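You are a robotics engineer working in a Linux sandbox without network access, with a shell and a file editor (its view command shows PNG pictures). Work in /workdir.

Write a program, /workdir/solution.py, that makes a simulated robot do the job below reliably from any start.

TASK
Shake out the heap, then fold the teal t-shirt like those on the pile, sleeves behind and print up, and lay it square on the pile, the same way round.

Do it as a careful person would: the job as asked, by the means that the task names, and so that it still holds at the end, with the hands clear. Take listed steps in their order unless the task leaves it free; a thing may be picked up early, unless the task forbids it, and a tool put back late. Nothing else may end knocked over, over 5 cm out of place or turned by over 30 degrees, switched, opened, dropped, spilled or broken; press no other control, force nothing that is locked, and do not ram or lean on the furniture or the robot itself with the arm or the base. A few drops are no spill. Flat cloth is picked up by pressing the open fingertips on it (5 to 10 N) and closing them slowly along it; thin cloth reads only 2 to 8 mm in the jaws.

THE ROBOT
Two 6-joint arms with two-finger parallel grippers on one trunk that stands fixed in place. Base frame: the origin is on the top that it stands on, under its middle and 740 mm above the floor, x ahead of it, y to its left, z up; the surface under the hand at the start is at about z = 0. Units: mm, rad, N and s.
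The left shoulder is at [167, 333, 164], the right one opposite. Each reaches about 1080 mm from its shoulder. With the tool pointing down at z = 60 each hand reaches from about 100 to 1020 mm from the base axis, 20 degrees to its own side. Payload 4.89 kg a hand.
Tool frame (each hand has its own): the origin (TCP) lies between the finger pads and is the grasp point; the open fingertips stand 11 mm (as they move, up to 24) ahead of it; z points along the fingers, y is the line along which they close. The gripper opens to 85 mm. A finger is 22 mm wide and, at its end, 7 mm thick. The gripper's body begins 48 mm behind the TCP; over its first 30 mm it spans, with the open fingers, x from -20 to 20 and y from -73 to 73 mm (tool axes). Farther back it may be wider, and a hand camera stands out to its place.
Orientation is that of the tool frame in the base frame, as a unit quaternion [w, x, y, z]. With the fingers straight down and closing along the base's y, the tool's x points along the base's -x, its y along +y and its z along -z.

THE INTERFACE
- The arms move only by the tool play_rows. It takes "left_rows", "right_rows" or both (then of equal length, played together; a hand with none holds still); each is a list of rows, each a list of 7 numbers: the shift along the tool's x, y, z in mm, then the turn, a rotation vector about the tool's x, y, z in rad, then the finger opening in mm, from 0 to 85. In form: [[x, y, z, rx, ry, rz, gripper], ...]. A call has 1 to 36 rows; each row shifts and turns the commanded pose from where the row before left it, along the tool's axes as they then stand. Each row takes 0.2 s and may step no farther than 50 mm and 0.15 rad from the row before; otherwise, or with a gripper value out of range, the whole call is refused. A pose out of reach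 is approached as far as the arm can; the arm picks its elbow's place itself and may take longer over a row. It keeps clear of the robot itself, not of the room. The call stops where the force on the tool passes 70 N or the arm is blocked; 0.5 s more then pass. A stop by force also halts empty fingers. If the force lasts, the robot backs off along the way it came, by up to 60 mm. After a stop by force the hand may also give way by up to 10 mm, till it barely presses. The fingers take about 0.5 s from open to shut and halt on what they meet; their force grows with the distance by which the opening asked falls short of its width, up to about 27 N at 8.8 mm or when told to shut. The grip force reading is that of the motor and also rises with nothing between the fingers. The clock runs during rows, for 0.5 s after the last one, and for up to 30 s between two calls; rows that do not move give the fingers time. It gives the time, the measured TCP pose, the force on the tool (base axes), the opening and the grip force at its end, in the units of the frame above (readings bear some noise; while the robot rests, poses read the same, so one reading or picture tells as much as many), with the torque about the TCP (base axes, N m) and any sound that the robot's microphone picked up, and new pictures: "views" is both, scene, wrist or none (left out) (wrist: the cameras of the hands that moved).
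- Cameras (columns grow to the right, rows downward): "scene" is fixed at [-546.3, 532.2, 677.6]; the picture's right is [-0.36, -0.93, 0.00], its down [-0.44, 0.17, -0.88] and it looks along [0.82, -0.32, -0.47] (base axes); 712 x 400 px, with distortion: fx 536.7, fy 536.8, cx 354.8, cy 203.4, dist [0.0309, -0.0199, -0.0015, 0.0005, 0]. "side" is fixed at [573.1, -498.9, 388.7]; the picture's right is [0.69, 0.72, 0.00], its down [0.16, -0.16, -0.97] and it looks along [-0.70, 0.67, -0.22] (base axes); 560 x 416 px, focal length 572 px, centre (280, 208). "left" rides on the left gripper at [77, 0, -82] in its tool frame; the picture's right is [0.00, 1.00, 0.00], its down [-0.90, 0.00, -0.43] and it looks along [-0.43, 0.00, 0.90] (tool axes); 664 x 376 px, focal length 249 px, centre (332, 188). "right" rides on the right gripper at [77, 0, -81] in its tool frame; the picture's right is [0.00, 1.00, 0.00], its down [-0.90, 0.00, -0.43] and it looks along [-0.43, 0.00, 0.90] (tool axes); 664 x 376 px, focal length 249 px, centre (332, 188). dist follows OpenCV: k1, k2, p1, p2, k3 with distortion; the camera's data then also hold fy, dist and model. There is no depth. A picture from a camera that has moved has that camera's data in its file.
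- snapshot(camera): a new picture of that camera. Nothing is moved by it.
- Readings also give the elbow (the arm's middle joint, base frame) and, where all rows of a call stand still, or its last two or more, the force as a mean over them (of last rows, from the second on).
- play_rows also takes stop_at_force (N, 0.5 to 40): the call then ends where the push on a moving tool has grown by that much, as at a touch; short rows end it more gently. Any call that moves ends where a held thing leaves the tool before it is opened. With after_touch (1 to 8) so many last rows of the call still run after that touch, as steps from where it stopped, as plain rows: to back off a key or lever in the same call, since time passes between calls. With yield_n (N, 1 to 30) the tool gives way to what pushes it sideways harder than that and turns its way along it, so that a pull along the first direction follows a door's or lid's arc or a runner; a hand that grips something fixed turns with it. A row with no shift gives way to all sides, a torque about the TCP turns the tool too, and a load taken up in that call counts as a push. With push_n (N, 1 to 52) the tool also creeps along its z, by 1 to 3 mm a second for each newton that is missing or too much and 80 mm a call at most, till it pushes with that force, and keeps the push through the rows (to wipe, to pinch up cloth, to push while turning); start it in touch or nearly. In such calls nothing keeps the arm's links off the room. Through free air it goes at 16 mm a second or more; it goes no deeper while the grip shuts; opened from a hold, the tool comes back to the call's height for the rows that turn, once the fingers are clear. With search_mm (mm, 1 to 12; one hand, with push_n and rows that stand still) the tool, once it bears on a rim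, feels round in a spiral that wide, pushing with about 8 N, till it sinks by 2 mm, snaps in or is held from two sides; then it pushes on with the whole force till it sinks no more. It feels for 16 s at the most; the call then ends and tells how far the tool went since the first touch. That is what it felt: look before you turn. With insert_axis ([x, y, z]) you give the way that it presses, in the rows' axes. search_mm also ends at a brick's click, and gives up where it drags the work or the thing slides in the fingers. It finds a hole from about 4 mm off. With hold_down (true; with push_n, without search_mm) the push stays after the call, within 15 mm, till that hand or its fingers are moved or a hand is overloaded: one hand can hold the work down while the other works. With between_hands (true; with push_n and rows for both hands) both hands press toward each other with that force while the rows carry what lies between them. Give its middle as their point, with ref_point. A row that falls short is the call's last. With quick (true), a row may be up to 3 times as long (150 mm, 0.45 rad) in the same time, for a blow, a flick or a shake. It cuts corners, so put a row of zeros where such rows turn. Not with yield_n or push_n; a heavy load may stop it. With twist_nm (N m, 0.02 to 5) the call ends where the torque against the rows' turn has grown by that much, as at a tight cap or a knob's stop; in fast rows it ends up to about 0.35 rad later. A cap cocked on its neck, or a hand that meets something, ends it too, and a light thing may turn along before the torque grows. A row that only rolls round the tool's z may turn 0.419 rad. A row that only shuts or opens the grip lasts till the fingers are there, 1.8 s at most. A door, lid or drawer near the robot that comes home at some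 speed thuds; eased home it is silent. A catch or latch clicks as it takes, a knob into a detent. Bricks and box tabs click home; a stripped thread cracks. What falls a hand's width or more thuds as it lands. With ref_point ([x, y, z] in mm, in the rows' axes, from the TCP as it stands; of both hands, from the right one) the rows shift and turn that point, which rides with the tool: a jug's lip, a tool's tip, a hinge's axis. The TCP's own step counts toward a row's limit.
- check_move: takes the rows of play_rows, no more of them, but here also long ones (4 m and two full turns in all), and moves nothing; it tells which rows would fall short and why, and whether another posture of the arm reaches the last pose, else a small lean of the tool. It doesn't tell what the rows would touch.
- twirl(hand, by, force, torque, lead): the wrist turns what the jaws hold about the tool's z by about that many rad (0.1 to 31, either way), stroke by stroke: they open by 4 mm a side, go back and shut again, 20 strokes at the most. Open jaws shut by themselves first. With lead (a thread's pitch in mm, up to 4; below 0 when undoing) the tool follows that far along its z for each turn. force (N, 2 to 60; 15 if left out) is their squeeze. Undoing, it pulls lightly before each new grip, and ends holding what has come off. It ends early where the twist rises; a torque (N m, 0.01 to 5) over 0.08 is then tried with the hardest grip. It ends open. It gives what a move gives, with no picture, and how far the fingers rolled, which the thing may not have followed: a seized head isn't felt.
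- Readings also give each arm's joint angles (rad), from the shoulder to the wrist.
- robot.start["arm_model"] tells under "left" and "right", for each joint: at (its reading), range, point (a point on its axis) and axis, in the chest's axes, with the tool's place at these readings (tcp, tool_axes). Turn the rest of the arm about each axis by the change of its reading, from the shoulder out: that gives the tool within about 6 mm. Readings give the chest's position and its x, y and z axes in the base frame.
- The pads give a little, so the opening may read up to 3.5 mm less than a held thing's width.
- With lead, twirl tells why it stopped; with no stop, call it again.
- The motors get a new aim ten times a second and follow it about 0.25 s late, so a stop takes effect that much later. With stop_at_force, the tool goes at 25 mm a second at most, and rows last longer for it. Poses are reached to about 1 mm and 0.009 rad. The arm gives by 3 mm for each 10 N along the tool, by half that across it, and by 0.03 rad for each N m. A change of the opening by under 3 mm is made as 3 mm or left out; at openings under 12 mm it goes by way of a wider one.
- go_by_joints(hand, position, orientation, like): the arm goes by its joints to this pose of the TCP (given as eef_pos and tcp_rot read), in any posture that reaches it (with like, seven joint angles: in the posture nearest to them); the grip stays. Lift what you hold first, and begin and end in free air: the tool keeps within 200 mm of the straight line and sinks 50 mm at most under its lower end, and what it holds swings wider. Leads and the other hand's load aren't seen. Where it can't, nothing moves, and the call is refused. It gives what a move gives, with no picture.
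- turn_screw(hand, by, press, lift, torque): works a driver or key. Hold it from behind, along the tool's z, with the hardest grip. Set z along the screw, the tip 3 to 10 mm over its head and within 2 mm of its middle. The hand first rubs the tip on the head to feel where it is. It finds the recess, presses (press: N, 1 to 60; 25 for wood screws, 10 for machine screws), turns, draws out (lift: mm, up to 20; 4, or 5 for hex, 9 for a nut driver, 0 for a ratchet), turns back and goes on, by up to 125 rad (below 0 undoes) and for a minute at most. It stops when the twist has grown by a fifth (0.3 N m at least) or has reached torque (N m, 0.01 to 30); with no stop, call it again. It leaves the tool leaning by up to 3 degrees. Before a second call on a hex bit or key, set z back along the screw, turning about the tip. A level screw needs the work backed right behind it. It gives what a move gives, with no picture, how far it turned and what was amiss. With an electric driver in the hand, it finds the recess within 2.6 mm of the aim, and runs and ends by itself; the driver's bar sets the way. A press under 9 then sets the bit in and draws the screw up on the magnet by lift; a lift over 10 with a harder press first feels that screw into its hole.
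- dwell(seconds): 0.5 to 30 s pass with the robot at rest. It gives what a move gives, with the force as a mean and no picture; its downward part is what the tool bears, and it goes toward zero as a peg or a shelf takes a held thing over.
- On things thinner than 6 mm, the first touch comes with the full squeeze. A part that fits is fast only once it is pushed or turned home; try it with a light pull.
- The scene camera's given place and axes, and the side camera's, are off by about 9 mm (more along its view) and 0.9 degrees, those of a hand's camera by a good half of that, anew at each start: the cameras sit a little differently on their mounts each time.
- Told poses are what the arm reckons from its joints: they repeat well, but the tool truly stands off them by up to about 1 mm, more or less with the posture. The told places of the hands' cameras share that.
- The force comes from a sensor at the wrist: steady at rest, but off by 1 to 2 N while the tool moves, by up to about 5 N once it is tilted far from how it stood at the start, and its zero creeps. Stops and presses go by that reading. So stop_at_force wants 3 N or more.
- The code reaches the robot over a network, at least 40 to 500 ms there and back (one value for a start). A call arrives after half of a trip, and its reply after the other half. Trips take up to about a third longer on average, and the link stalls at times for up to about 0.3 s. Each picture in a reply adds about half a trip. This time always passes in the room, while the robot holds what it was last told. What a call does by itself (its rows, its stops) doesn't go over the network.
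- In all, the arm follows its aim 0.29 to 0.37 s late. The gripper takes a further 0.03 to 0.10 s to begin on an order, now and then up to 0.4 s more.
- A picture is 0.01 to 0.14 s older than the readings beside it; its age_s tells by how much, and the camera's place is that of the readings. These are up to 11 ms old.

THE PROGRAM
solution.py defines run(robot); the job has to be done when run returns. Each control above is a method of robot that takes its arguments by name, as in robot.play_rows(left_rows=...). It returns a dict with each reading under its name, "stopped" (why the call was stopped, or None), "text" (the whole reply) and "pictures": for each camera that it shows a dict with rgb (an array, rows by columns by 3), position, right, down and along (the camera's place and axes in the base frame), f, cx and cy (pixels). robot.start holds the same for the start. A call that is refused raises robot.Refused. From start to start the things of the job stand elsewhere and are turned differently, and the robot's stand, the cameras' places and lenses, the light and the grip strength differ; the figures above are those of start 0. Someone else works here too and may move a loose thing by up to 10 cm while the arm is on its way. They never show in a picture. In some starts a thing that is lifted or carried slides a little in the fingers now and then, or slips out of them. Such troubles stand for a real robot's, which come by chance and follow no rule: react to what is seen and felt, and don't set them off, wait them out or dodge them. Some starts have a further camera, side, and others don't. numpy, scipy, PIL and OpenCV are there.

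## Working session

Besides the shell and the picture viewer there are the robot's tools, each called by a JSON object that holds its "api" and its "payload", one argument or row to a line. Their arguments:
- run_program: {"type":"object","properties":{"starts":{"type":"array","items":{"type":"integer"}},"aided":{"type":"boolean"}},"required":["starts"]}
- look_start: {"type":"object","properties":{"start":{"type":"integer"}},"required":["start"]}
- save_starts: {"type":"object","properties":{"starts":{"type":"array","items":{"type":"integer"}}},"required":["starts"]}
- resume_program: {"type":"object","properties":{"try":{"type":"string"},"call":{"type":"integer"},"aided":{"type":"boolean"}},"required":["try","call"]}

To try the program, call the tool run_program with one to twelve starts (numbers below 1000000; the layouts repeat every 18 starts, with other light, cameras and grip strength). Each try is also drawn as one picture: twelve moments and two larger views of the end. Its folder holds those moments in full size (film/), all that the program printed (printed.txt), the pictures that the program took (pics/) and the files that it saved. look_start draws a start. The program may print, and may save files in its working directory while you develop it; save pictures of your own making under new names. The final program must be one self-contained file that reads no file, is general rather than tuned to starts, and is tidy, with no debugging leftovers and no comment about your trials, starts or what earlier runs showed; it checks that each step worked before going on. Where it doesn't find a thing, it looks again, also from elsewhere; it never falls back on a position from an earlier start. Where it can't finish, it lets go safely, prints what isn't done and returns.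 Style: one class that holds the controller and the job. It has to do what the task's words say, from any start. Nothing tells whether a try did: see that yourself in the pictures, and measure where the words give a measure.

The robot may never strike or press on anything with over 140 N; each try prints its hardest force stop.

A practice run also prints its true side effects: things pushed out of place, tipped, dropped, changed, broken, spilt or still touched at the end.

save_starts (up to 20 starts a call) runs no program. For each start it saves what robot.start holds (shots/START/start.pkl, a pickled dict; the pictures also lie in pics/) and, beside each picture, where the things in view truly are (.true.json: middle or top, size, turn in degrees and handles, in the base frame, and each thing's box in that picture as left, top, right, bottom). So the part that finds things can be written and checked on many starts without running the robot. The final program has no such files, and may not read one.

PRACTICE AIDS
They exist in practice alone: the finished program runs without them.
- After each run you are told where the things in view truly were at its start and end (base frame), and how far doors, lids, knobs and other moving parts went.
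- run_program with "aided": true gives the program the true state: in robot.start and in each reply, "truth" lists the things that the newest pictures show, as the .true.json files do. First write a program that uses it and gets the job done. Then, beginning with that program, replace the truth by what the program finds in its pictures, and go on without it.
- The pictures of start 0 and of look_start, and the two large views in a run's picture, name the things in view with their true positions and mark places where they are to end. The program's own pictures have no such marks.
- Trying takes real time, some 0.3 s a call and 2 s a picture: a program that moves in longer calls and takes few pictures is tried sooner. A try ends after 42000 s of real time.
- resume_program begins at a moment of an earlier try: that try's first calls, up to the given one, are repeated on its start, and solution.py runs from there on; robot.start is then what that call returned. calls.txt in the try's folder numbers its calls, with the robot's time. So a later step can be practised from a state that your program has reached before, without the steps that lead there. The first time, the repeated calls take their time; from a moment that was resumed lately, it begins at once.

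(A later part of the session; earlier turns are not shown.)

```bash
cd /workdir && cat dev/c_shirt.py dev/dev.py
```

```text
    # ------------------------------------------------------------------ making out the shirt

    def look(self):
        """The loose shirt as it now lies on the table."""
        pictures = []
        for x, reach, lean in ((450, 140, -9), (340, 190, -24), (520, 300, -9)):
            pair = self.photograph({h: (x, self.middle + reach * SIDE[h], 490, 0, lean, 0) for h in HANDS})
            if not pictures:
                self.follow_things(pair)
            pictures += pair.values()
            plan = self.merge(pictures, skip_pile=True)
            blobs = self.blobs(plan.cloth)
            unseen = ~plan.seen & ~self.filled(self.box(self.pile, 90))
            if blobs and (self.distance(unseen)[blobs[0]] < 5).sum() < 12:
                break
        if not blobs:
            raise Trouble("the shirt isn't to be seen")
        return self.describe(blobs[0], plan.colour)

    def describe(self, mask, colour):
        depth = cv2.GaussianBlur(self.distance(mask) - self.distance(~mask), (0, 0), 1.5)
        slope = np.gradient(depth)
        red, teal = colour[..., 0], colour[..., 1:].mean(-1) + 0.02
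        ink = (red > np.median(red[mask]) + 0.3) & (depth < -12)
        shade = np.log(teal / np.median(teal[mask])).clip(-0.4, 0.15) * (self.distance(ink) > 3)
        return SimpleNamespace(mask=mask, rim=self.outline(mask), cells=self.cells(mask), area=mask.sum() * CELL ** 2,
                               ink=self.cells(ink), shade=shade, corners=self.corners(mask),
                               depth=depth, normal=(slope[0] + 1j * slope[1]) / np.maximum(np.hypot(*slope), 1e-6))

    @staticmethod
    def local(shirt, points):
        """Points as distance down from the neck's top and sideways from the middle line."""
        return (points - shirt.top) @ np.column_stack([shirt.down, across(shirt.down)])

    @staticmethod
    def world(shirt, points):
        return shirt.top + np.asarray(points) @ np.array([shirt.down, across(shirt.down)])

    def landmark(self, shirt, which, side):
        return self.world(shirt, OUTLINE[which] * [1, side])

    @staticmethod
    def pattern(runs):
        """Points and normals, as complex numbers, along runs (side, first, last) of the flat shirt's outline."""
        points, normals = [], []
        for side, first, last in runs:
            for a, b in zip(OUTLINE[first:last], OUTLINE[first + 1:last + 1]):
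                count = max(int(apart(a, b) / 9), 2)
                points += list((a + np.outer((np.arange(count) + 0.5) / count, b - a)) * [1, side])
                normals += [across(unit(b - a)) * [1, side]] * count
        return np.array(points) @ [1, 1j], np.array(normals) @ [1, 1j]

    def agreement(self, view, pattern, places, tolerance=7.0):
        """How much of the pattern lies on the cloth's outline at each place [x, y, turn], from 0 to 1."""
        turn = np.exp(1j * np.radians(places[:, 2:]))
        points = places[:, :1] + 1j * places[:, 1:2] + turn * pattern[0]
        points = np.stack([points.real, points.imag], -1)
        facing = np.maximum((self.lookup(view.normal, points) / (turn * pattern[1])).real, 0)
        return (np.exp(-(self.lookup(view.depth, points) / tolerance) ** 2) * facing ** 4).mean(1)

    def match(self, view, runs, anchor, places):
        """The shirt's frame in which these runs fit the cloth's outline best, given rough places of one point."""
        points, normals = self.pattern(runs)
        steps, best = np.array(list(itertools.product((-1, 0, 1), repeat=3))), np.array(places, float)
        turn = 60 / np.abs(points - complex(*anchor)).mean()
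        for size in (7, 5, 3.5, 2.5, 1.5, 1, 1):
            tries = (best[:, None] + steps * size * [1, 1, turn]).reshape(-1, 3)
            scores = self.agreement(view, (points - complex(*anchor), normals), tries, max(7, 2 * size))
            best = tries[np.argsort(-scores)[:4]]
        down = heading(best[0, 2])
        return SimpleNamespace(top=best[0, :2] - anchor[0] * down - anchor[1] * across(down), down=down, score=scores.max())

    def find_sleeves(self, view, hem):
        """The sleeves that lie flat, best first, each as the shirt's frame that it implies."""
        found = []
        for side, corner in itertools.product((1, -1), view.corners):
            places = [(*corner.point, bearing(corner.outward) - 100 * side + swing) for swing in (-15, 0, 15)]
            sleeve = self.match(view, [(side, SHOULDER, WAIST)], OUTLINE[CUFF] * [1, side], places)
            on_hem = hem and hem.misfit < 18 and any(corner is other for other in hem.corners.values())
            if sleeve.score > (0.8 if on_hem else 0.7) and apart(corner.point, self.landmark(sleeve, CUFF, side)) < 30:
                sleeve.side, sleeve.cuff = side, corner
                found.append(sleeve)
        return sorted(found, key=lambda sleeve: -sleeve.score)

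    def find_hem(self, view):
        """The shirt's frame by the two corners that look most like the hem's: a body apart, between straight edges."""
        off_rim, found = np.abs(view.depth), []
        for a, b in itertools.permutations(view.corners, 2):
            span, body, middle = apart(a.point, b.point), across(unit(b.point - a.point)), (a.point + b.point) / 2
            if abs(span - WIDTH) > 60 or not self.lookup(view.mask, middle + np.outer([50, 110, 170], body)).all():
                continue
            misfit = self.lookup(off_rim, np.linspace(a.point, b.point, 15)).mean() + abs(span - WIDTH + 5) / 8
            for corner in (a, b):
                misfit += min(self.lookup(off_rim, corner.point + np.outer(np.arange(20, 200, 15), heading(bearing(body) + swing))).mean()
                              + abs(swing) / 4 for swing in range(-24, 25, 3))
            rank = misfit + 6 * (self.was_held(a) + self.was_held(b)) * (view.area < 140000)
            found.append(SimpleNamespace(top=middle + LENGTH * body, down=-body, corners={1: b, -1: a}, misfit=misfit, rank=rank))
        return min((hem for hem in found if hem.misfit < 28), key=lambda hem: hem.rank, default=None)

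    def find_shirt(self, view, guesses):
        """The frame in which the flat shirt's whole outline fits the cloth best."""
        middle = np.array([LENGTH / 2, 0])
        return self.match(view, [(side, NAPE, HEM_MIDDLE) for side in (1, -1)], middle,
                          [(*self.world(guess, middle), bearing(guess.down)) for guess in guesses])

    def misfit(self, view, shirt, left=300.0, right=300.0, length=LENGTH):
        """By how much (mm²) the cloth falls short of the shirt's outline, folded in to these limits, and exceeds it."""
        outline = np.vstack([OUTLINE, OUTLINE[::-1] * [1, -1]])
        flat = cv2.fillPoly(np.zeros(GRID_X.shape, np.uint8), [self.index(self.world(shirt, outline))[:, ::-1].astype(np.int32)], 1) > 0
        flat &= self.filled(self.world(shirt, [(-10, left), (length + 1, left), (length + 1, -right), (-10, -right)]))
        missing = self.local(shirt, self.cells(flat & (view.depth > 8)))
        beyond = self.local(shirt, self.cells(view.mask & (self.distance(flat) > 12)))
        return SimpleNamespace(missing=len(missing) * CELL ** 2, missing_middle=(np.abs(missing[:, 1]) < 130).sum() * CELL ** 2,
                               excess=((beyond[:, 0] > 0) | (np.abs(beyond[:, 1]) > min(left, right))).sum() * CELL ** 2)

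    def find_cuffs(self, view, shirt):
        """The outline's two points that lie farthest out to the sides, at the shoulders' end of the shirt."""
        u, v = self.local(shirt, view.rim).T
        return {side: self.rim_point(view, view.rim[(side * v - 0.15 * u - 0.5 * np.maximum(u - 220, 0)).argmax()]) for side in (1, -1)}

    def find_flap(self, view, hem):
        """The flap that the shoulders form when a shirt has hung by its cuffs, or None if they aren't turned over so.

        It gives two points of the crease, and two of the flap's edge if that shows as a dark line on top.
        """
        depths = [self.reach(view, hem, (300, 90 * side), (-1, 0))[0] for side in (1, -1)]
        if min(depths) < 70 or max(depths) > 195 or np.ptp(depths) > 45:
            return None
        chest, waist = (self.world(hem, np.mean([self.reach(view, hem, (u, 0), (0, side)) for side in (1, -1)], 0)) for u in (290, 430))
        shirt = SimpleNamespace(top=waist - 430 * unit(waist - chest), down=unit(waist - chest))
        crease = {side: self.reach(view, shirt, (300, 100 * side), (-1, 0)) for side in (1, -1)}
        skew, edges, contrasts = (crease[1] - crease[-1])[0] / 200, {}, []
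        for side, (depth, middle) in crease.items():
            lines = np.array(list(itertools.product(np.arange(2 * depth - 64, 2 * depth - 12, 2), np.arange(0.28, 0.62, 0.055) - 2 * side * skew)))
            middle, out = middle - 170 * skew, np.arange(-28, 46, 2.0)
            points = np.stack(np.broadcast_arrays(lines[:, :1] - lines[:, 1:] * out, middle + side * out), -1)
            line, *beyond = (self.lookup(view.shade, self.world(shirt, points + [gap, 0])).mean(1) for gap in (0, 8, 13, 18))
            contrast = np.min(beyond, 0) - line
            edges[side] = self.world(shirt, (lines[contrast.argmax(), 0], middle))
            contrasts.append(contrast.max())
        bare = (np.abs(self.local(shirt, view.ink) - [np.mean(depths) + 42, 0]) < [14, 80]).all(1).sum() > 60
        return SimpleNamespace(crease={side: self.world(shirt, point) for side, point in crease.items()}, edges=edges,
                               on_top=np.mean(contrasts) > 0.075 and not bare, contrasts=contrasts)

    def print_up(self, view, shirt):
        """Whether some of the print shows where it would on a shirt that lies on its back."""
        u, v = self.local(shirt, view.ink).T
        return ((u > 150) & (u < 300) & (np.abs(v) < 120)).sum() > 15

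    def was_held(self, corner):
        return any(apart(corner.point, place) < 60 for place in self.held)

    def rim_point(self, view, point):
        """The outline where it comes nearest to the point, the way out from there and the share of cloth round it."""
        edge = view.rim[apart(view.rim, point).argmin()]
        near = view.cells[apart(view.cells, edge) < 45]
        return SimpleNamespace(point=edge, outward=unit(edge - near.mean(0)), share=len(near) * CELL ** 2 / (np.pi * 45 ** 2))

    def corner_near(self, view, point, within):
        corners = [corner for corner in view.corners if apart(corner.point, point) < within]
        return min(corners, key=lambda c: apart(c.point, point) + 250 * c.share, default=None)

    def reach(self, view, shirt, point, way, width=8.0):
        """Where the cloth ends on the line through a point along `way`; all three in the shirt's frame."""
        offset, way = self.local(shirt, view.cells) - point, np.array(way, float)
        band = offset[np.abs(offset @ across(way)) < width] @ way
        if len(band) < 20:
            raise Trouble("the cloth doesn't lie where it should")
        return point + (np.sort(band)[-int(width / CELL)] + CELL / 2) * way


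# =========================== development only ===========================
import os, time, pickle, traceback, glob
START = int(os.getcwd().split('start')[-1].split('_')[0]) if 'start' in os.getcwd() else -1
def log(*a):
    with open('log.txt','a') as f: print(*[np.round(x,1).tolist() if isinstance(x,(np.ndarray,float)) else x for x in a],file=f)
class Dev(ShirtFolder):
    T0=time.time(); k=0
    def __init__(self,robot):
        super().__init__(robot); self.label=''; self.last=[]; self.marks=[]; self.story=[]
    def truth(self):
        for t in self.state.get('truth',[]):
            if t['name']=='teal t-shirt': return t
    def send(self,**call):
        super().send(**call); L=self.state
        log('#%d t=%.1f w=%d'%(self.robot._n-1,L['time_s'],time.time()-self.T0),(L['stopped'] or '').split(';')[0][:40],*[f"{h[0]}:{self.pose(h)[:6].round(1).tolist()} F{L[h+'_ft_force']} M{L[h+'_torque']} g{L[h+'_grip_width']}".replace(', ',',').replace('.0,',',') for h in HANDS],*[l[:140] for l in L['text'].split('\n') if 'reach' in l or 'sound' in l or 'leant' in l])
        t=self.truth()
        if t: log('   T',*[str(np.round(x).astype(int).tolist()).replace(', ',',') for x in (t['own_corners'],t['neck'])],t['lies_open'],t['top_z'])
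    def photograph(self,goals):
        p=super().photograph(goals); self.last+=list(p.values()); return p
    def dump(self,label,**extra):
        self.k+=1
        pics=[dict(rgb=p.rgb,position=p.place,right=p.axes[:,0],down=p.axes[:,1],along=p.axes[:,2],f=p.f,cx=p.centre[0],cy=p.centre[1]) for p in self.last[-6:]]
        keep={k:v for k,v in vars(self).items() if k not in ('robot','state','last','free','clutter','seen')}; keep['clutter']=np.packbits(self.clutter)
        pickle.dump(dict(pics=pics,truth=self.state.get('truth'),call=self.robot._n-1,label=label,self=keep,**extra),open('look%02d.pkl'%self.k,'wb')); log('dump',self.k,label); self.last=[]
    def note(self,**extra):
        f='look%02d.pkl'%self.k
        if os.path.exists(f):
            d=pickle.load(open(f,'rb'))
            for k,v in extra.items(): d[k]=d.get(k,[])+v
            pickle.dump(d,open(f,'wb'))
    def restore(self,f):
        d=pickle.load(open(f,'rb')); vars(self).update(d['self']); self.clutter=np.unpackbits(self.clutter)[:GRID_X.size].reshape(GRID_X.shape)>0
        self.free=self.distance(self.clutter|self.filled(self.box(self.pile,8)))-5; return d
    def look(self):
        self.last=[]; v=super().look(); self.dump(self.label,mask=np.packbits(v.mask),ink=v.ink); t=self.truth() or {}
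        log('LOOK area',v.area,'open',t.get('lies_open'),'top',t.get('top_z'),'ink',len(v.ink)); return v
    def pinch(self,plan,*a,**k):
        log('PINCH',*[(h,p.round().astype(int).tolist()) for h,p in plan.grasps.items()]); self.note(marks=[p[:2] for p in plan.grasps.values()]); super().pinch(plan,*a,**k)
    def recover(self,t):
        log('TROUBLE',str(t) if isinstance(t,Trouble) else traceback.format_exc()); print('T:',str(t)[:24],end='|'); self.label+='!'; self.story.append('!'); self.held=[]; self.let_go()
    def find_hem(self,v):
        h=super().find_hem(v); log('hem',h and (round(h.misfit),h.top.round().tolist(),round(bearing(h.down)))); return h
    def find_sleeves(self,v,h):
        s=super().find_sleeves(v,h); log('sleeves',[(x.side,round(x.score,2),x.cuff.point.tolist()) for x in s]); return s
    def find_shirt(self,v,g):
        s=super().find_shirt(v,g); log('shirt',s.top,round(bearing(s.down)),round(s.score,2))
        if s.score>0.45: self.note(lines=[self.world(s,np.vstack([OUTLINE,OUTLINE[::-1]*[1,-1]]))])
        self.frame=s; return s
    def misfit(self,v,s,**k):
        o=super().misfit(v,s,**k); log('misfit',list(k),o.missing,o.missing_middle,o.excess)
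        if k: log('edges',*[[round(self.reach(v,s,np.array([u,0]),np.array([0,side]))[1]) for u in (40,120,200,350,450) if u<k.get('length',500)] for side in (1,-1)])
        if 'length' in k:
            b=self.rectangle(v.mask,s.down); t=self.truth(); log('block',b.length,b.width,round(b.fill,2),*([self.local(s,np.array(t['own_corners'])[:,:2]),self.local(s,np.array(t['neck'][:2])),t['top_z']] if t else []))
        return o
    def find_flap(self,v,h):
        f=super().find_flap(v,h); log('flap',f and (np.round(f.contrasts,2).tolist(),[self.local(h,p).round().tolist() for p in (*f.crease.values(),*f.edges.values())]),'up',self.print_up(v,h)); return f
    def least_lean(self,*a):
        self.L=super().least_lean(*a); log('LEAN',self.L); return self.L
    def lay_track(self,ends,go,length,**k):
        t=super().lay_track(ends,go,length,**k); self.ran=round(apart(t['left'][0],t['left'][-1])); self.info=getattr(self,'info','')+' w%d t%d z%d,%d'%(apart(ends['left'],ends['right'])-apart(t['left'][-3],t['right'][-3]),apart(t['left'][-3],t['left'][-2])/.85,t['left'][-3][Z],t['right'][-3][Z]); log('run',self.ran,'of',round(length),self.info[self.info.rfind(' w'):]); return t
    def permitted(self,t):
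        ok=super().permitted(t)
        if not ok: log('NOT PERMITTED')
        return ok
    def choose_site(J):
        super().choose_site(); p=J.pile; log('pile',p.centre,bearing(p.axis),p.length,p.width,p.top,'wall',J.wall,'site',J.site.top,bearing(J.site.down),'middle',J.middle)
    def placing(self):
        self.last=[]; o=super().placing(); self.dump('end',lines=[self.box(self.pile)])
        log('placing',*(['rise',o.rise,'printed %.2f fill %.2f'%(o.printed,o.fill),'growth',o.growth,'shift',o.shift,'mark',o.mark,'turn',o.turn] if o else ['none'])); return o
    def closeup(J,tag):
        p=J.pile; J.last=[]
        e=p.centre-95*p.axis+(p.width/2)*across(p.axis)
        pics=J.photograph({"right": (p.centre[X] + 50, p.centre[Y]-10, 260, 0, -14, 0),"left": (e[X] + 100, e[Y] + 120, 80, -10, 0, -40)})
        for h,q in pics.items(): cv2.imwrite(f'{tag}_{h}.png',q.rgb[...,::-1])
        t=J.truth(); P=SimpleNamespace(top=p.centre,down=p.axis)
        if t: log('END',tag,'top',t['top_z'],'corners',J.local(P,np.array(t['corners'])[:,:2]),[c[2] for c in t['corners']],'hem',J.local(P,np.array(t['own_corners'])[:2,:2]),'neck',J.local(P,np.array(t['neck'][:2])),t['neck'][2])
def _wrap(name,short):
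    def f(self,*a,**k):
        log('>>',name); self.label=short; r=getattr(ShirtFolder,name)(self,*a,**k)
        if r is not False: self.story.append(short)
        return r
    setattr(Dev,name,f)
for _n,_s in (('draw_out','shake'),('open_further','open'),('lay_by_cuffs','cuffs'),('lay_by_diagonal','diag'),('unfold','unfold'),('tug','tug'),('fold_side','fold'),('fold_half','half'),('put_on_pile','pile')): _wrap(_n,_s)
```

```bash
cd /workdir && sed -n 1,230p dev/d_job.py
```

```text
    # ------------------------------------------------------------------ shaking out and spreading

    def shake(self, hands):
        high = {h: self.pose(h) for h in hands}
        self.play({h: [self.vary(high[h], (0, 0, dz)) for dz in (-115, 0, -115, 0)] for h in hands}, step=149, check=False)
        self.check_hold(hands)

    def shake_out(self, view):
        """Shakes out a bunched shirt by the corner that juts out most, or by another if that has been tried."""
        centre, whim = view.cells.mean(0), 0.01 * self.repeats("shake") ** 2
        corners = sorted(view.corners, key=lambda c: c.share - 0.0012 * apart(c.point, centre) + 0.2 * self.was_held(c) + whim * self.random.normal())
        rim = [self.rim_point(view, point) for point in view.rim[::max(len(view.rim) // 8, 1)]]
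        return self.draw_out([self.corner_spot(corner, 17, 45) for corner in corners + rim])

    def draw_out(self, spots):
        """Lifts the shirt at the first of these spots that is in reach, shakes it and draws it out across the table."""

        def sequel(shut, spot_of):
            (hand, grasp), = shut.items()
            yaw = grasp[YAW] + 0.6 * wrap(90 * SIDE[hand] - bearing(spot_of[hand].outward))
            return {hand: [self.vary(grasp, (0, 0, 60)), [max(grasp[X], 330), grasp[Y], 300, grasp[YAW], 0, 0, 0], *self.trail(hand, yaw)]}

        plan = next(filter(None, (self.plan_grasp([spot], sequel) for spot in spots)), None)
        if plan is None:
            return False
        (hand, track), = plan.tracks.items()
        self.pinch(plan)
        self.play({hand: track[:3]}, step=90)
        self.shake([hand])
        self.play({hand: track[3:]}, step=70)
        self.held = [self.pose(hand)[:2]]
        self.release({hand: np.array([0.0, 8 * SIDE[hand]])})
        return True

    def lay_out(self, view, corners, end=None, go=(1.0, 0.0), length=470.0, sided=False):
        """Lifts the shirt by two corners, shakes it and lays it down, drawing it along `go` till they are at `end`.

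        If `sided`, the first corner comes to lie on the left of `go`. Returns False if this is out of reach.
        """
        spots, go = [self.corner_spot(corner) for corner in corners], np.array(go)
        end = np.array([min(self.wall - 65, 680), self.middle]) if end is None else end
        line = across(go) if go[X] > 0.5 else -across(go)
        start, span = (spots[0].point + spots[1].point) / 2, apart(spots[0].point, spots[1].point)
        centre = np.array([np.clip(end[X] - 240 * go[X], 400, 450), end[Y] - 160 * go[Y]])

        def sequel(shut, spot_of):
            first, last = wrap(bearing(spot_of["left"].point - spot_of["right"].point), 90), wrap(bearing(line), 90)
            if abs(first - 90) > 125 or (sided and spot_of["left" if go[X] > 0.5 else "right"] is not spots[0]):
                return None
            tracks = {h: [self.vary(shut[h], z=60)] for h in HANDS}
            for hand, grasp in shut.items():
                twist = 0.8 * wrap(first + 90 * (1 - SIDE[hand]) - bearing(spot_of[hand].outward))
                for part, z in ((0.15, 190), (0.4, 330), (0.7, 440), (1, 510)):
                    place = start + (centre - start) * part + SIDE[hand] * span / 2 * heading(first + (last - first) * part)
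                    tracks[hand].append([*place, z, grasp[YAW] + (last - first + twist) * part, *grasp[LEAN] * (1 - part), 0])
                tracks[hand].append([*(place + end - centre), 20, tracks[hand][-1][YAW], 0, 0, 0])
            return tracks

        plan = self.plan_grasp(spots, sequel)
        if plan is None:
            return False
        self.pinch(plan)
        self.play({h: track[:-1] for h, track in plan.tracks.items()}, step=80)
        self.check_hold(HANDS)
        self.span = self.stretch(line)
        self.shake(HANDS)
        ends = {h: np.array([*(end + SIDE[h] * (self.span - 13) / 2 * line), 12, plan.tracks[h][-1][YAW], 0, 0, 0]) for h in HANDS}
        # Cloth that is let go while stretched snaps back and curls up, so the hands close in at the end.
        tracks = self.lay_track(ends, go, length, drag=40, tail=70, give=11)
        if any(track[-3][Z] > self.clutter_top for track in tracks.values()):
            self.play({h: track[:-2] for h, track in tracks.items()}, step=48)
            self.play({h: track[-2:] for h, track in tracks.items()}, step=6, turn=8, stop_at_force=10)
        else:
            self.play(tracks, step=62)
        self.held = [self.pose(h)[:2] for h in HANDS]
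        self.release({h: 14 * unit(go + SIDE[h] * line * np.clip(self.lookup(self.free, place) / 14 - 2, -1, 0.7))
                      for h, place in zip(HANDS, self.held)})
        return True

    def stretch(self, line):
        """Draws the hands apart till the cloth between them is taut, and returns how far apart they are."""
        now = self.poses()
        for reach in np.arange((620 - apart(now["left"], now["right"])) / 2, 5, -20):
            tracks = {h: [self.vary(now[h], SIDE[h] * reach * line)] for h in HANDS}
            if self.clearance(self.complete(tracks)) > -5:
                self.play(tracks, step=10, turn=8, check=False, stop_at_force=3)
                break
        self.check_hold(HANDS)
        return apart(self.pose("left"), self.pose("right"))

    def lay_track(self, ends, go, length, drag, tail, give=0.0):
        """Waypoints that let hanging cloth down, bottom first, and draw it along `go` till the hands are at `ends`.

        The last `tail` mm are flat, but a hand that passes near other things keeps above them and comes down
        steeply. At the very end each hand closes in by `give`.
        """
        top, inward = min(self.pose(h)[Z] - ends[h][Z] for h in HANDS), unit(ends["right"][:2] - ends["left"][:2])
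        backs = np.arange(0, 135, 5)
        lanes = {h: np.minimum.accumulate(self.lookup(self.free, ends[h][:2] - np.outer(backs, go))) for h in HANDS}
        hurdles = {h: self.clutter_top + 20 - ends[h][Z] for h in HANDS if lanes[h][-1] < 26 and ends[h][Z] < self.clutter_top}
        tail = min([tail] + [1.25 * backs[lanes[h] > 14].max(initial=0) for h in hurdles])
        for short, slack in sorted(itertools.product((0, 0.04, 0.08, 0.13, 0.2, 0.3, 0.45), (0, 12, 30, 60)), key=lambda pair: 100 * pair[0] + pair[1]):
            run, tracks = length + drag - length * short, {}
            for hand in HANDS:
                first, last = np.array([run, min(length + 3, run + 50, top)]), np.array([tail, hurdles.get(hand, 0.45 * tail)])
                stations = [(run, top), *(first + (last - first) * part for part in (0, 0.3, 0.65, 1)), 0.15 * last]
                track = [self.vary(ends[hand], (*(SIDE[hand] * slack * inward - go * back), up)) for back, up in stations]
                for pose in track * bool(give):
                    pose[:2] += SIDE[hand] * inward * max(210 - apart(pose, self.base[hand]), 0)
                tracks[hand] = track + [self.vary(ends[hand], SIDE[hand] * max(slack, give) * inward)]
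            tracks = self.ease(tracks)
            if self.clearance(self.complete(tracks)) > -3 and self.permitted(tracks):
                return tracks
        raise Trouble("no room to lay the shirt down")

    def open_further(self, view):
        """Lays the shirt out by the two corners that promise to open it most."""
        bunched, ranked = view.area < 80000, []
        for a, b in itertools.combinations(view.corners, 2):
            span = apart(a.point, b.point)
            share = ((view.cells - a.point) @ across(b.point - a.point) > 0).mean()
            score = min(span, 600 if bunched else 380) / 200 - 4 * (a.share + b.share) + 0.12 * self.random.normal()
            score -= (1.0 if bunched else 4.0) * min(share, 1 - share) + 0.2 * (self.was_held(a) + self.was_held(b))
            if span > 170 and not (self.was_held(a) and self.was_held(b)):
                ranked.append((score, a, b))
        return any(self.lay_out(view, pair) for _, *pair in sorted(ranked, key=lambda entry: -entry[0])[:5])

    def lay_by_diagonal(self, view, hem):
        """Hangs the shirt up by its better cuff and a corner of the hem, so that the other sleeve falls free."""
        cuffs = self.find_cuffs(view, hem)
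        side = min(cuffs, key=lambda side: apart(cuffs[side].point, self.landmark(hem, CUFF, side)) + 400 * cuffs[side].share)
        return any(self.lay_out(view, [cuffs[a * side], hem.corners[b * side]]) for a, b in ((1, -1), (1, 1), (-1, 1)))

    def lay_by_cuffs(self, view, cuffs, flip, face_up):
        """Hangs the shirt up by both cuffs and lays it down again; the flap comes on top if it is turned over as `flip` says.

        It goes to the site if it then lies on its front and the arms can turn it that far. Else it is laid
        crosswise, from where either hand can take either cuff.
        """
        middle = np.array([min(self.wall - 50, 720) - OUTLINE[CUFF, 1], self.middle])
        crosswise = [(middle + 135 * heading(angle), heading(angle), turn) for turn in (flip, not flip) for angle in (-90, 90)]
        if face_up == flip:
            straight = self.world(self.site, (138, 0)), -self.site.down, flip
        else:
            straight = np.array([min(self.wall - 168, 605), self.middle]), heading(0), flip
        return any(self.lay_out(view, [cuffs[1], cuffs[-1]][::1 if turn else -1], end, go, 365, sided=True)
                   for end, go, turn in [straight] + crosswise)

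    def lay_by_sleeve(self, view, sleeve):
        """Takes the shirt by the cuff of a flat sleeve and by whatever lies where the other cuff should."""
        place = self.landmark(sleeve, CUFF, -sleeve.side)
        cuffs = {sleeve.side: sleeve.cuff, -sleeve.side: self.corner_near(view, place, 130) or self.rim_point(view, place)}
        return apart(cuffs[1].point, cuffs[-1].point) > 300 and self.lay_by_cuffs(view, cuffs, True, self.print_up(view, sleeve))

    def unfold(self, flap):
        """Turns the flap of the shoulders, which lies on top of the body, forward onto the table."""
        down = across(unit(flap.crease[-1] - flap.crease[1]))
        inside = INSIDE[self.history.count("unfold") % len(INSIDE)]
        spots = [self.edge_spot(edge - inside * down, down, 1, 26, beyond=0.0, floor=3 * LAYER) for edge in flap.edges.values()]
        return self.fold(spots, [spot.point - down * (2 * (spot.point - flap.crease[1]) @ down + 15) for spot in spots], 10, wipe=16 + inside)

    def tug(self, view, hem):
        """Draws the shoulders away from the hem, to take ripples out of the body."""
        spots = [self.take_edge(view, hem, (150, 100 * side), (-1, 0), 2, 24) for side in (1, -1)]
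        return self.fold(spots, [spot.point - hem.down * max(self.local(hem, spot.point)[0] - 30, 15) for spot in spots], 8)

    def remedies(self, view, sleeves, hem):
        """Steps, best first, that bring the shirt nearer to lying flat on its front at the site."""
        if hem:
            cuffs, flap, face_up = self.find_cuffs(view, hem), self.find_flap(view, hem), self.print_up(view, hem)
            on_top = bool(flap and flap.on_top)
            if min(side * self.local(hem, cuff.point)[1] for side, cuff in cuffs.items()) > 228:
                if on_top and (face_up or self.at_site(hem)):
                    yield "unfold", partial(self.unfold, flap)
                if not flap and not face_up and self.at_site(hem) and view.area > 160000:
                    yield "tug", partial(self.tug, view, hem)
                yield "cuffs", partial(self.lay_by_cuffs, view, cuffs, not on_top, face_up)
        for sleeve in sleeves:
            yield "cuffs", partial(self.lay_by_sleeve, view, sleeve)
        if hem:
            yield "diagonal", partial(self.lay_by_diagonal, view, hem)
        if view.area > 60000 or apart(view.rim[::8, None], view.rim).max() > 330 or len(self.held) == 1:
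            yield "open", partial(self.open_further, view)
        yield "shake", partial(self.shake_out, view)

    def repeats(self, name):
        """How often in a row this step has been tried; those that leave the shirt lying don't break a row of others."""
        steps = [step for step in self.history if step == name or step not in ("unfold", "tug")]
        return len(list(itertools.takewhile(name.__eq__, reversed(steps))))

    def improve(self, view, sleeves, hem):
        """Does the best step that is in reach and hasn't been tried too often; the heap is shaken out first."""
        limits = {"unfold": 3, "tug": 1, "cuffs": 6 if self.span > CUFF_SPAN else 2, "diagonal": 2, "open": 3, "shake": 99}
        for name, step in self.remedies(view, sleeves, hem):
            if self.repeats(name) < limits[name] and (self.history or name == "shake"):
                self.history.append(name)
                if step():
                    return
                self.history.pop()
        raise Trouble("the shirt lies out of reach")

    def at_site(self, shirt):
        return apart(self.world(shirt, (240, 0)), self.world(self.site, (240, 0))) < 60 and shirt.down @ self.site.down > 0.95

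    def lies_ready(self, view, shirt):
        off = self.misfit(view, shirt)
        flat = off.missing < 9000 and off.missing_middle < 1500 and off.excess < 3500
        return flat and self.at_site(shirt) and not self.print_up(view, shirt)

    def spread(self):
        """Works on the shirt till it lies smooth on its front at the site; returns how it then lies."""
        mishaps = 0
        while self.has_time() and mishaps < 6:
            view = self.look()
            try:
                hem = self.find_hem(view)
                sleeves = self.find_sleeves(view, hem)
                if sleeves or hem:
                    shirt = self.find_shirt(view, sleeves + [hem] * bool(hem))
                    if self.lies_ready(view, shirt):
                        return view, shirt
                self.improve(view, sleeves, hem)
                mishaps = 0
            except MISHAPS as trouble:
                mishaps += 1
                self.recover(trouble)
        raise Trouble("the shirt could not be spread out")

    # ------------------------------------------------------------------ folding
```

```bash
cd /workdir && sed -n 230,440p dev/d_job.py
```

```text
    # ------------------------------------------------------------------ folding

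    def take_edge(self, view, shirt, point, way, layers, depth):
        """The spot for taking the edge that is met from this point along `way`, both in the shirt's frame."""
        edge = self.reach(view, shirt, point, way)
        return self.edge_spot(self.world(shirt, edge), self.world(shirt, way) - shirt.top, layers, depth)

    def fold(self, spots, targets, drop, wipe=16.0):
        """Pinches at the two spots and carries each over, in an arch, to its target. Returns False if this is out of reach."""

        def sequel(shut, spot_of):
            tracks = {}
            for hand, grasp in shut.items():
                which = int(spot_of[hand] is spots[1])
                trip, away = targets[which] - spots[which].point, unit(spots[which].point - spots[1 - which].point)
                tracks[hand] = []
                for part, rise in ((0.04, 0.2), (0.27, 0.62), (0.5, 0.8), (0.73, 0.62), (0.93, 0.22), (1, 0)):
                    place = grasp[:2] + trip * part + 2 * away * min(1, 3 * rise)
                    z = grasp[Z] + 3 + (drop - 3 - grasp[Z]) * part + rise * np.linalg.norm(trip) / 2
                    tracks[hand].append([*place, z, grasp[YAW], *(grasp[LEAN] * (1 - part) - unit(trip) * 20 * part), 0])
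            return tracks

        plan = self.plan_grasp(spots, sequel)
        if plan is None:
            return False
        self.pinch(plan)
        self.play(plan.tracks, step=42, turn=12)
        self.check_hold(HANDS)
        self.release({h: wipe * unit(targets[0] - spots[0].point) for h in HANDS})
        return True

    def fold_side(self, view, shirt, side):
        """Folds one side of the shirt, sleeve and all, onto its back, a little narrower towards the hem."""
        u, v = (self.local(shirt, view.rim) * [1, side]).T
        choices = []
        for places in (u[(v - 0.2 * u).argmax()] + np.array([14, 36, 58]), u[(v + 1.5 * u).argmax()] - np.array([22, 50])):
            spots = [self.take_edge(view, shirt, (place, 0), (0, side), 2, 26) for place in places]
            spots.append(self.corner_spot(spots[0], -8, 30))
            choices.append([spot for spot in spots if any(len(self.grasp_options(h, spot)[0]) for h in HANDS)])
        for spots in itertools.product(*choices):
            targets = [self.world(shirt, self.local(shirt, spot.point) * [1, -1] + [0, side * (self.pile.width - less)])
                       for spot, less in zip(spots, (4, 10))]
            if self.fold(spots, targets, 14):
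                return True
        return False

    def end_spots(self, view, shirt, way, layers, depth):
        """Where to take the folded shirt at the two corners of its end towards `way`, down (1) or up (-1)."""
        u = np.percentile(way * self.local(shirt, view.cells)[:, 0], 80) * way
        sides = [self.reach(view, shirt, (u, 0), (0, side), 16)[1] - 24 * side for side in (1, -1)]
        return [self.take_edge(view, shirt, (u, v), (way, 0), layers, depth) for v in sides]

    def fold_half(self, view, shirt):
        """Folds the hem up onto the shoulders."""
        spots = self.end_spots(view, shirt, 1, 4, 30)
        shoulders = self.end_spots(view, shirt, -1, 4, 30)
        return self.fold(spots, [self.world(shirt, (HEM_AIM + 30, self.local(shirt, spot.point)[1])) for spot in shoulders], 20)

    def persist(self, step, view, shirt, limits):
        """Does a step on the shirt, trying again as long as a failed try leaves it lying as it was."""
        for tries_left in (2, 1, 0):
            try:
                if step(view, shirt):
                    return
                raise Trouble("the shirt lies out of reach")
            except Trouble as trouble:
                self.recover(trouble)
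                view = self.look()
                off = self.misfit(view, shirt, **limits)
                if not tries_left or off.missing_middle > 2500 or off.missing > 10000 or off.excess > 4000:
                    raise

    def fold_and_stack(self, view, shirt):
        """Folds both sides in and the hem up, checking the outline after each fold, and lays the shirt on the pile."""
        half, limits = self.pile.width / 2 - 2, {}
        for step, limit in ((partial(self.fold_side, side=1), {"left": half}), (partial(self.fold_side, side=-1), {"right": half}),
                            (self.fold_half, {"length": LENGTH / 2 - 6})):
            self.persist(step, view, shirt, limits)
            view = self.look()
            limits.update(limit)
            off = self.misfit(view, shirt, **limits)
            if off.missing_middle > 3500 or off.excess > (4000 if len(limits) < 2 else 2000):
                raise Trouble("a fold has come out askew")
        self.measure_pile(self.pile.centre)
        self.choose_site()
        self.persist(self.put_on_pile, view, shirt, limits)

    # ------------------------------------------------------------------ stacking

    def put_on_pile(self, view, shirt):
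        """Lifts the folded shirt by its fold and lays it on the pile, print up. Returns False if this is out of reach."""
        pile = self.pile
        spots = self.end_spots(view, shirt, 1, 8, 36)
        block = self.rectangle(view.mask, shirt.down)
        start, span = (spots[0].point + spots[1].point) / 2, apart(spots[0].point, spots[1].point)
        inward, go = across(unit(spots[0].point - spots[1].point)), -pile.axis
        inset, aside = (block.centre - start) @ np.column_stack([inward, across(inward)])
        turn = wrap(bearing(go) + bearing(-block.axis) - 2 * bearing(inward))
        turned = heading(bearing(inward) + turn)
        # The last stroke draws the shirt along a little, and it must not come to touch an arm's foot.
        short = 5 + np.clip(105 - min(apart(self.box(pile), foot).min() for foot in self.base.values()), 0, 8)
        end, length = pile.centre + (inset - short) * turned - aside * across(turned), inset + block.length / 2
        high, lean, span = pile.top + length + 45, self.least_lean(end + 25 * go, span), span - 3

        def sequel(shut, spot_of):
            first = wrap(bearing(spot_of["left"].point - spot_of["right"].point), 90)
            lifted, over = start + inward * length * 0.7, end - go * length * 0.6
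            stations = [(start + inward * 12, 45, 0, 0), ((start + lifted) / 2, high * 0.55, 0, 0.3), (lifted, high, 0, 0.6),
                        ((lifted + over) / 2, high, 0.5, 0.8), (over, high, 1, 1), (end, pile.top + 21, 1, 1)]
            return {h: [[*(place + SIDE[h] * span / 2 * heading(first + turn * part)), z, grasp[YAW] + turn * part,
                         *(grasp[LEAN] * (1 - tilt) + lean * go * tilt), 0] for place, z, part, tilt in stations]
                    for h, grasp in shut.items()}

        plan = self.plan_grasp(spots, sequel)
        if plan is None:
            return False
        self.pinch(plan)
        self.play({h: track[:3] for h, track in plan.tracks.items()}, step=55, turn=14)
        self.check_hold(HANDS)
        self.play({h: track[3:4] for h, track in plan.tracks.items()}, step=55, turn=14)
        ends = {h: np.array([*track[-1][:YAW], plan.grasps[h][YAW] + turn, *(lean * go), 0]) for h, track in plan.tracks.items()}
        tracks = self.lay_track(ends, go, length, drag=15, tail=45)
        self.play({h: track[:1] for h, track in tracks.items()}, step=55, turn=14)
        self.check_hold(HANDS)
        self.play({h: track[1:] for h, track in tracks.items()}, step=42, turn=12)
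        with suppress(Trouble):
            self.smooth_off(go)
        self.let_go()
        return True

    def least_lean(self, place, span):
        """How far the fingers of both hands have to point towards the pile's folded end for the arms to have room there."""
        axis, leans = self.pile.axis, np.arange(-20, MOST_LEAN + 1, 5)
        poses = {h: np.array([[*(place + SIDE[h] * span / 2 * across(axis)), self.pile.top + 30, bearing(axis) - 90 * SIDE[h], *(-lean * axis), 30]
                              for lean in leans]) for h in HANDS}
        return leans[np.argmax(np.minimum(self.room(poses).min(0), 0) - leans / 2)]

    def smooth_off(self, go):
        """Opens the fingers and strokes them off over the fold, which takes out the groove that they leave."""
        tracks = {h: [] for h in HANDS}
        for (hand, pose), (way, z) in itertools.product(self.poses().items(), ((4, 18), (11, IRON_Z), (IRON - 9, IRON_Z), (IRON, IRON_Z + 3), (IRON - 4, 42))):
            lean, waypoint = pose[LEAN] @ go, self.vary(pose, go * way, grip=self.width(hand) + 20)
            waypoint[LEAN] += go * (lean * way / 100 if lean > 0 else -lean * min(way / 13, 1))
            waypoint[Z] = self.pile.top + z + np.abs(self.rotations(waypoint)[0, Z, :2]) @ [10, waypoint[GRIP] / 2 + 4]
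            tracks[hand].append(waypoint)
        self.play(self.ease(tracks, wanted=2), step=45, turn=8, check=False)

    def placing(self):
        """How what now lies on top of the pile differs from the shirt that did before, or None if no print shows."""
        pile, block = self.pile, self.view_block(self.pile.centre)
        if block is None:
            return None
        return SimpleNamespace(rise=block.top - pile.top, printed=block.printed / pile.printed, fill=block.fill,
                               growth=np.array([block.length - pile.length, block.width - pile.width]),
                               shift=(block.centre - pile.centre) @ np.column_stack([pile.axis, across(pile.axis)]),
                               mark=(block.mark - pile.mark) @ np.column_stack([pile.axis, across(pile.axis)]),
                               turn=wrap(bearing(block.axis) - bearing(pile.axis)))

    def check_pile(self):
        top = self.placing()
        if top is None or top.rise < 8 or top.printed < 0.7:
            raise Trouble("the shirt doesn't lie on the pile with its print up")
        if top.growth.max() > 35 or top.fill < 0.87 or abs(top.turn) > 12 or np.abs(top.shift).max() > 35:
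            raise Trouble("the shirt doesn't lie square on the pile")

    def clear_pile(self):
        """Draws the shirt off the pile if it lies there."""
        for way in (0, 50, -30):
            top = self.placing()
            if top and top.rise < 10 and abs(top.printed - 1) < 0.25:
                return
            place = SimpleNamespace(point=self.pile.mark + way * self.pile.axis, outward=self.pile.axis)
            try:
                self.draw_out([self.corner_spot(place, 0, 50, self.pile.top + 4)])
            except Trouble as trouble:
                self.recover(trouble)

    # ------------------------------------------------------------------ the job

    def has_time(self):
        return self.state["time_s"] < PATIENCE

    def recover(self, trouble):
        print("Trying again:", trouble)
        self.held = []
        self.let_go()

    def work(self):
        """Does the job, beginning anew where a step has gone wrong; returns what isn't done, if anything."""
        for _ in range(8):
            try:
                if self.site is None:
                    self.survey()
                else:
                    self.clear_pile()
                self.fold_and_stack(*self.spread())
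                self.check_pile()
                return None
            except MISHAPS as trouble:
                undone = f"the shirt doesn't lie folded on the pile ({trouble})"
                self.recover(trouble)
                if not self.has_time():
                    break
        return undone

    def park(self):
        try:
            self.travel({h: track[0] for h, track in self.ease({h: [self.rest(h)] for h in HANDS}).items()})
        except Trouble as trouble:
            print("The hands stay where they are:", trouble)
```

```bash
cd /workdir && cat tmp/ed.py && cat tmp/dry3.py && cat dev/fake.py
```

```text
import sys
def sub(f,a,b,n=1):
    p='/workdir/dev/'+f; s=open(p).read(); assert s.count(a)==n,(f,s.count(a),a[:60]); open(p,'w').write(s.replace(a,b))
def func(f,name,new):
    import re
    p='/workdir/dev/'+f; s=open(p).read(); m=re.search(r'    def %s\(.*?\n(?=\n    def |\n    @|\n    # ---|\Z)'%name,s,re.S); assert m,name
    open(p,'w').write(s[:m.start()]+new.strip('\n')+'\n'+s[m.end():])
import sys; A=sys.argv[1:]; sys.argv=['x']; sys.path.insert(0,'/workdir/tmp')
from dry2 import *
TEE=np.array([(122,274),(205,222),(199,178),(484,173),(484,-173),(199,-178),(205,-222),(122,-274)],float)
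def tee(J,end,go,uv=TEE):
    sh=NS(top=np.array(end)+122*np.array(go),down=-np.array(go)); v=mkview(J,sh.top,bearing(sh.down),uv); return v,sh,J.find_cuffs(v,sh)
Dev.stretch=lambda J,line:556
_lo=Dev.lay_out
def lay_out(J,v,c,end=None,go=(1,0),*a,**k):
    ok=_lo(J,v,c,end,go,*a,**k)
    if ok: J.info+=' go%d'%bearing(go); J.lastlay=(end,np.array(go))
    return ok
Dev.lay_out=lay_out
def lay(J,r,name,src,flip,up,uv=TEE):
    v,sh,c=tee(J,*src,uv); J.lastlay=None
    step(J,r,name,lambda:J.lay_by_cuffs(v,c,flip,up)); return J.lastlay
def unf(J,r,src):
    v,sh,c=tee(J,*src); fl=NS(crease={s:J.world(sh,(122,90*s)) for s in (1,-1)},edges={s:J.world(sh,(220,90*s)) for s in (1,-1)})
    step(J,r,'unfold',lambda:J.unfold(fl))
if __name__=='__main__':
  for s in map(int,A[1].split(',')):
    r,J=setup(s); sh=J.site; print('\ns',s,'site',J.site.top,round(bearing(J.site.down)),'free',*[round(float(J.lookup(J.free,J.landmark(sh,CUFF,k)))) for k in (1,-1)],end='')
    far=(np.array([min(J.wall-65,680),J.middle]),heading(0))
    if 'k' in A[0]: site=lay(J,r,'AK',far,True,True); site and unf(J,r,site)
    if 'a' in A[0]: a=lay(J,r,'AF',far,False,True); a and unf(J,r,a); a and lay(J,r,'>site',a,True,True,TEMPL)
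    if 'c' in A[0]:
        c=lay(J,r,'BK',far,False,False); c and lay(J,r,'>site',c,True,True)
        c=lay(J,r,'BF',far,True,False); c and unf(J,r,c); c and lay(J,r,'>site',c,True,True,TEMPL)
    suite(J,r,A[0])
  print()
"""Kinematic stand-in for the robot: no cloth; replays given pictures."""
import numpy as np, pickle, sys
from scipy.spatial.transform import Rotation as Rot
sys.path.insert(0,'/workdir/dev')
import kin
class Fake:
    class Refused(Exception): pass
    def __init__(s,start=0,looks=None):
        s.start=pickle.load(open(f'/workdir/shots/{start}/start.pkl','rb')); s.st=dict(s.start); s._n=1; s.looks=looks or []; s.t=0
        s.q={h:np.array(s.start[h+'_joint angles'])[kin.IDX] for h in ('left','right')}
    def play_rows(s,left_rows=None,right_rows=None,views='none',quick=False,**kw):
        s._n+=1; st=dict(s.st); st['stopped']=None; st['text']=''
        for h,rows in (('left',left_rows),('right',right_rows)):
            if rows is None: continue
            assert len(rows)<=36
            w,x,y,z=st[h+'_tcp_rot']; R=Rot.from_quat([x,y,z,w]).as_matrix(); p=np.array(st[h+'_eef_pos'],float)
            for k,r in enumerate(rows):
                assert np.linalg.norm(r[:3])<=(150 if quick else 50) and np.linalg.norm(r[3:6])<=(.45 if quick else .15),(r,quick)
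                assert not(quick and 'push_n' in kw)
                p=p+R@r[:3]; R=R@Rot.from_rotvec(r[3:6]).as_matrix()
                s.q[h],e=kin.ik(h,p,R,s.q[h])
                if e>3: print('   IK FAIL',h,p.round(),e)
                if 'stop_at_force' in kw and abs(r[2])<1 and k>=3: break
            x,y,z,w=Rot.from_matrix(R).as_quat(); st[h+'_tcp_rot']=[w,x,y,z]; st[h+'_eef_pos']=p.tolist(); st[h+'_grip_width']=max(rows[-1][6],4.)
            st[h+'_joint angles']=np.insert(s.q[h],2,0).tolist(); n=len(rows)
        s.t+=n*.2+.8; st['time_s']=s.t
        if views!='none' and s.looks:
            L=s.looks.pop(0) if len(s.looks)>1 else s.looks[0]; st['pictures']=L['pictures']; st['truth']=L['truth']
        s.st=st; return st
    def check_move(s,**k): return {}
```

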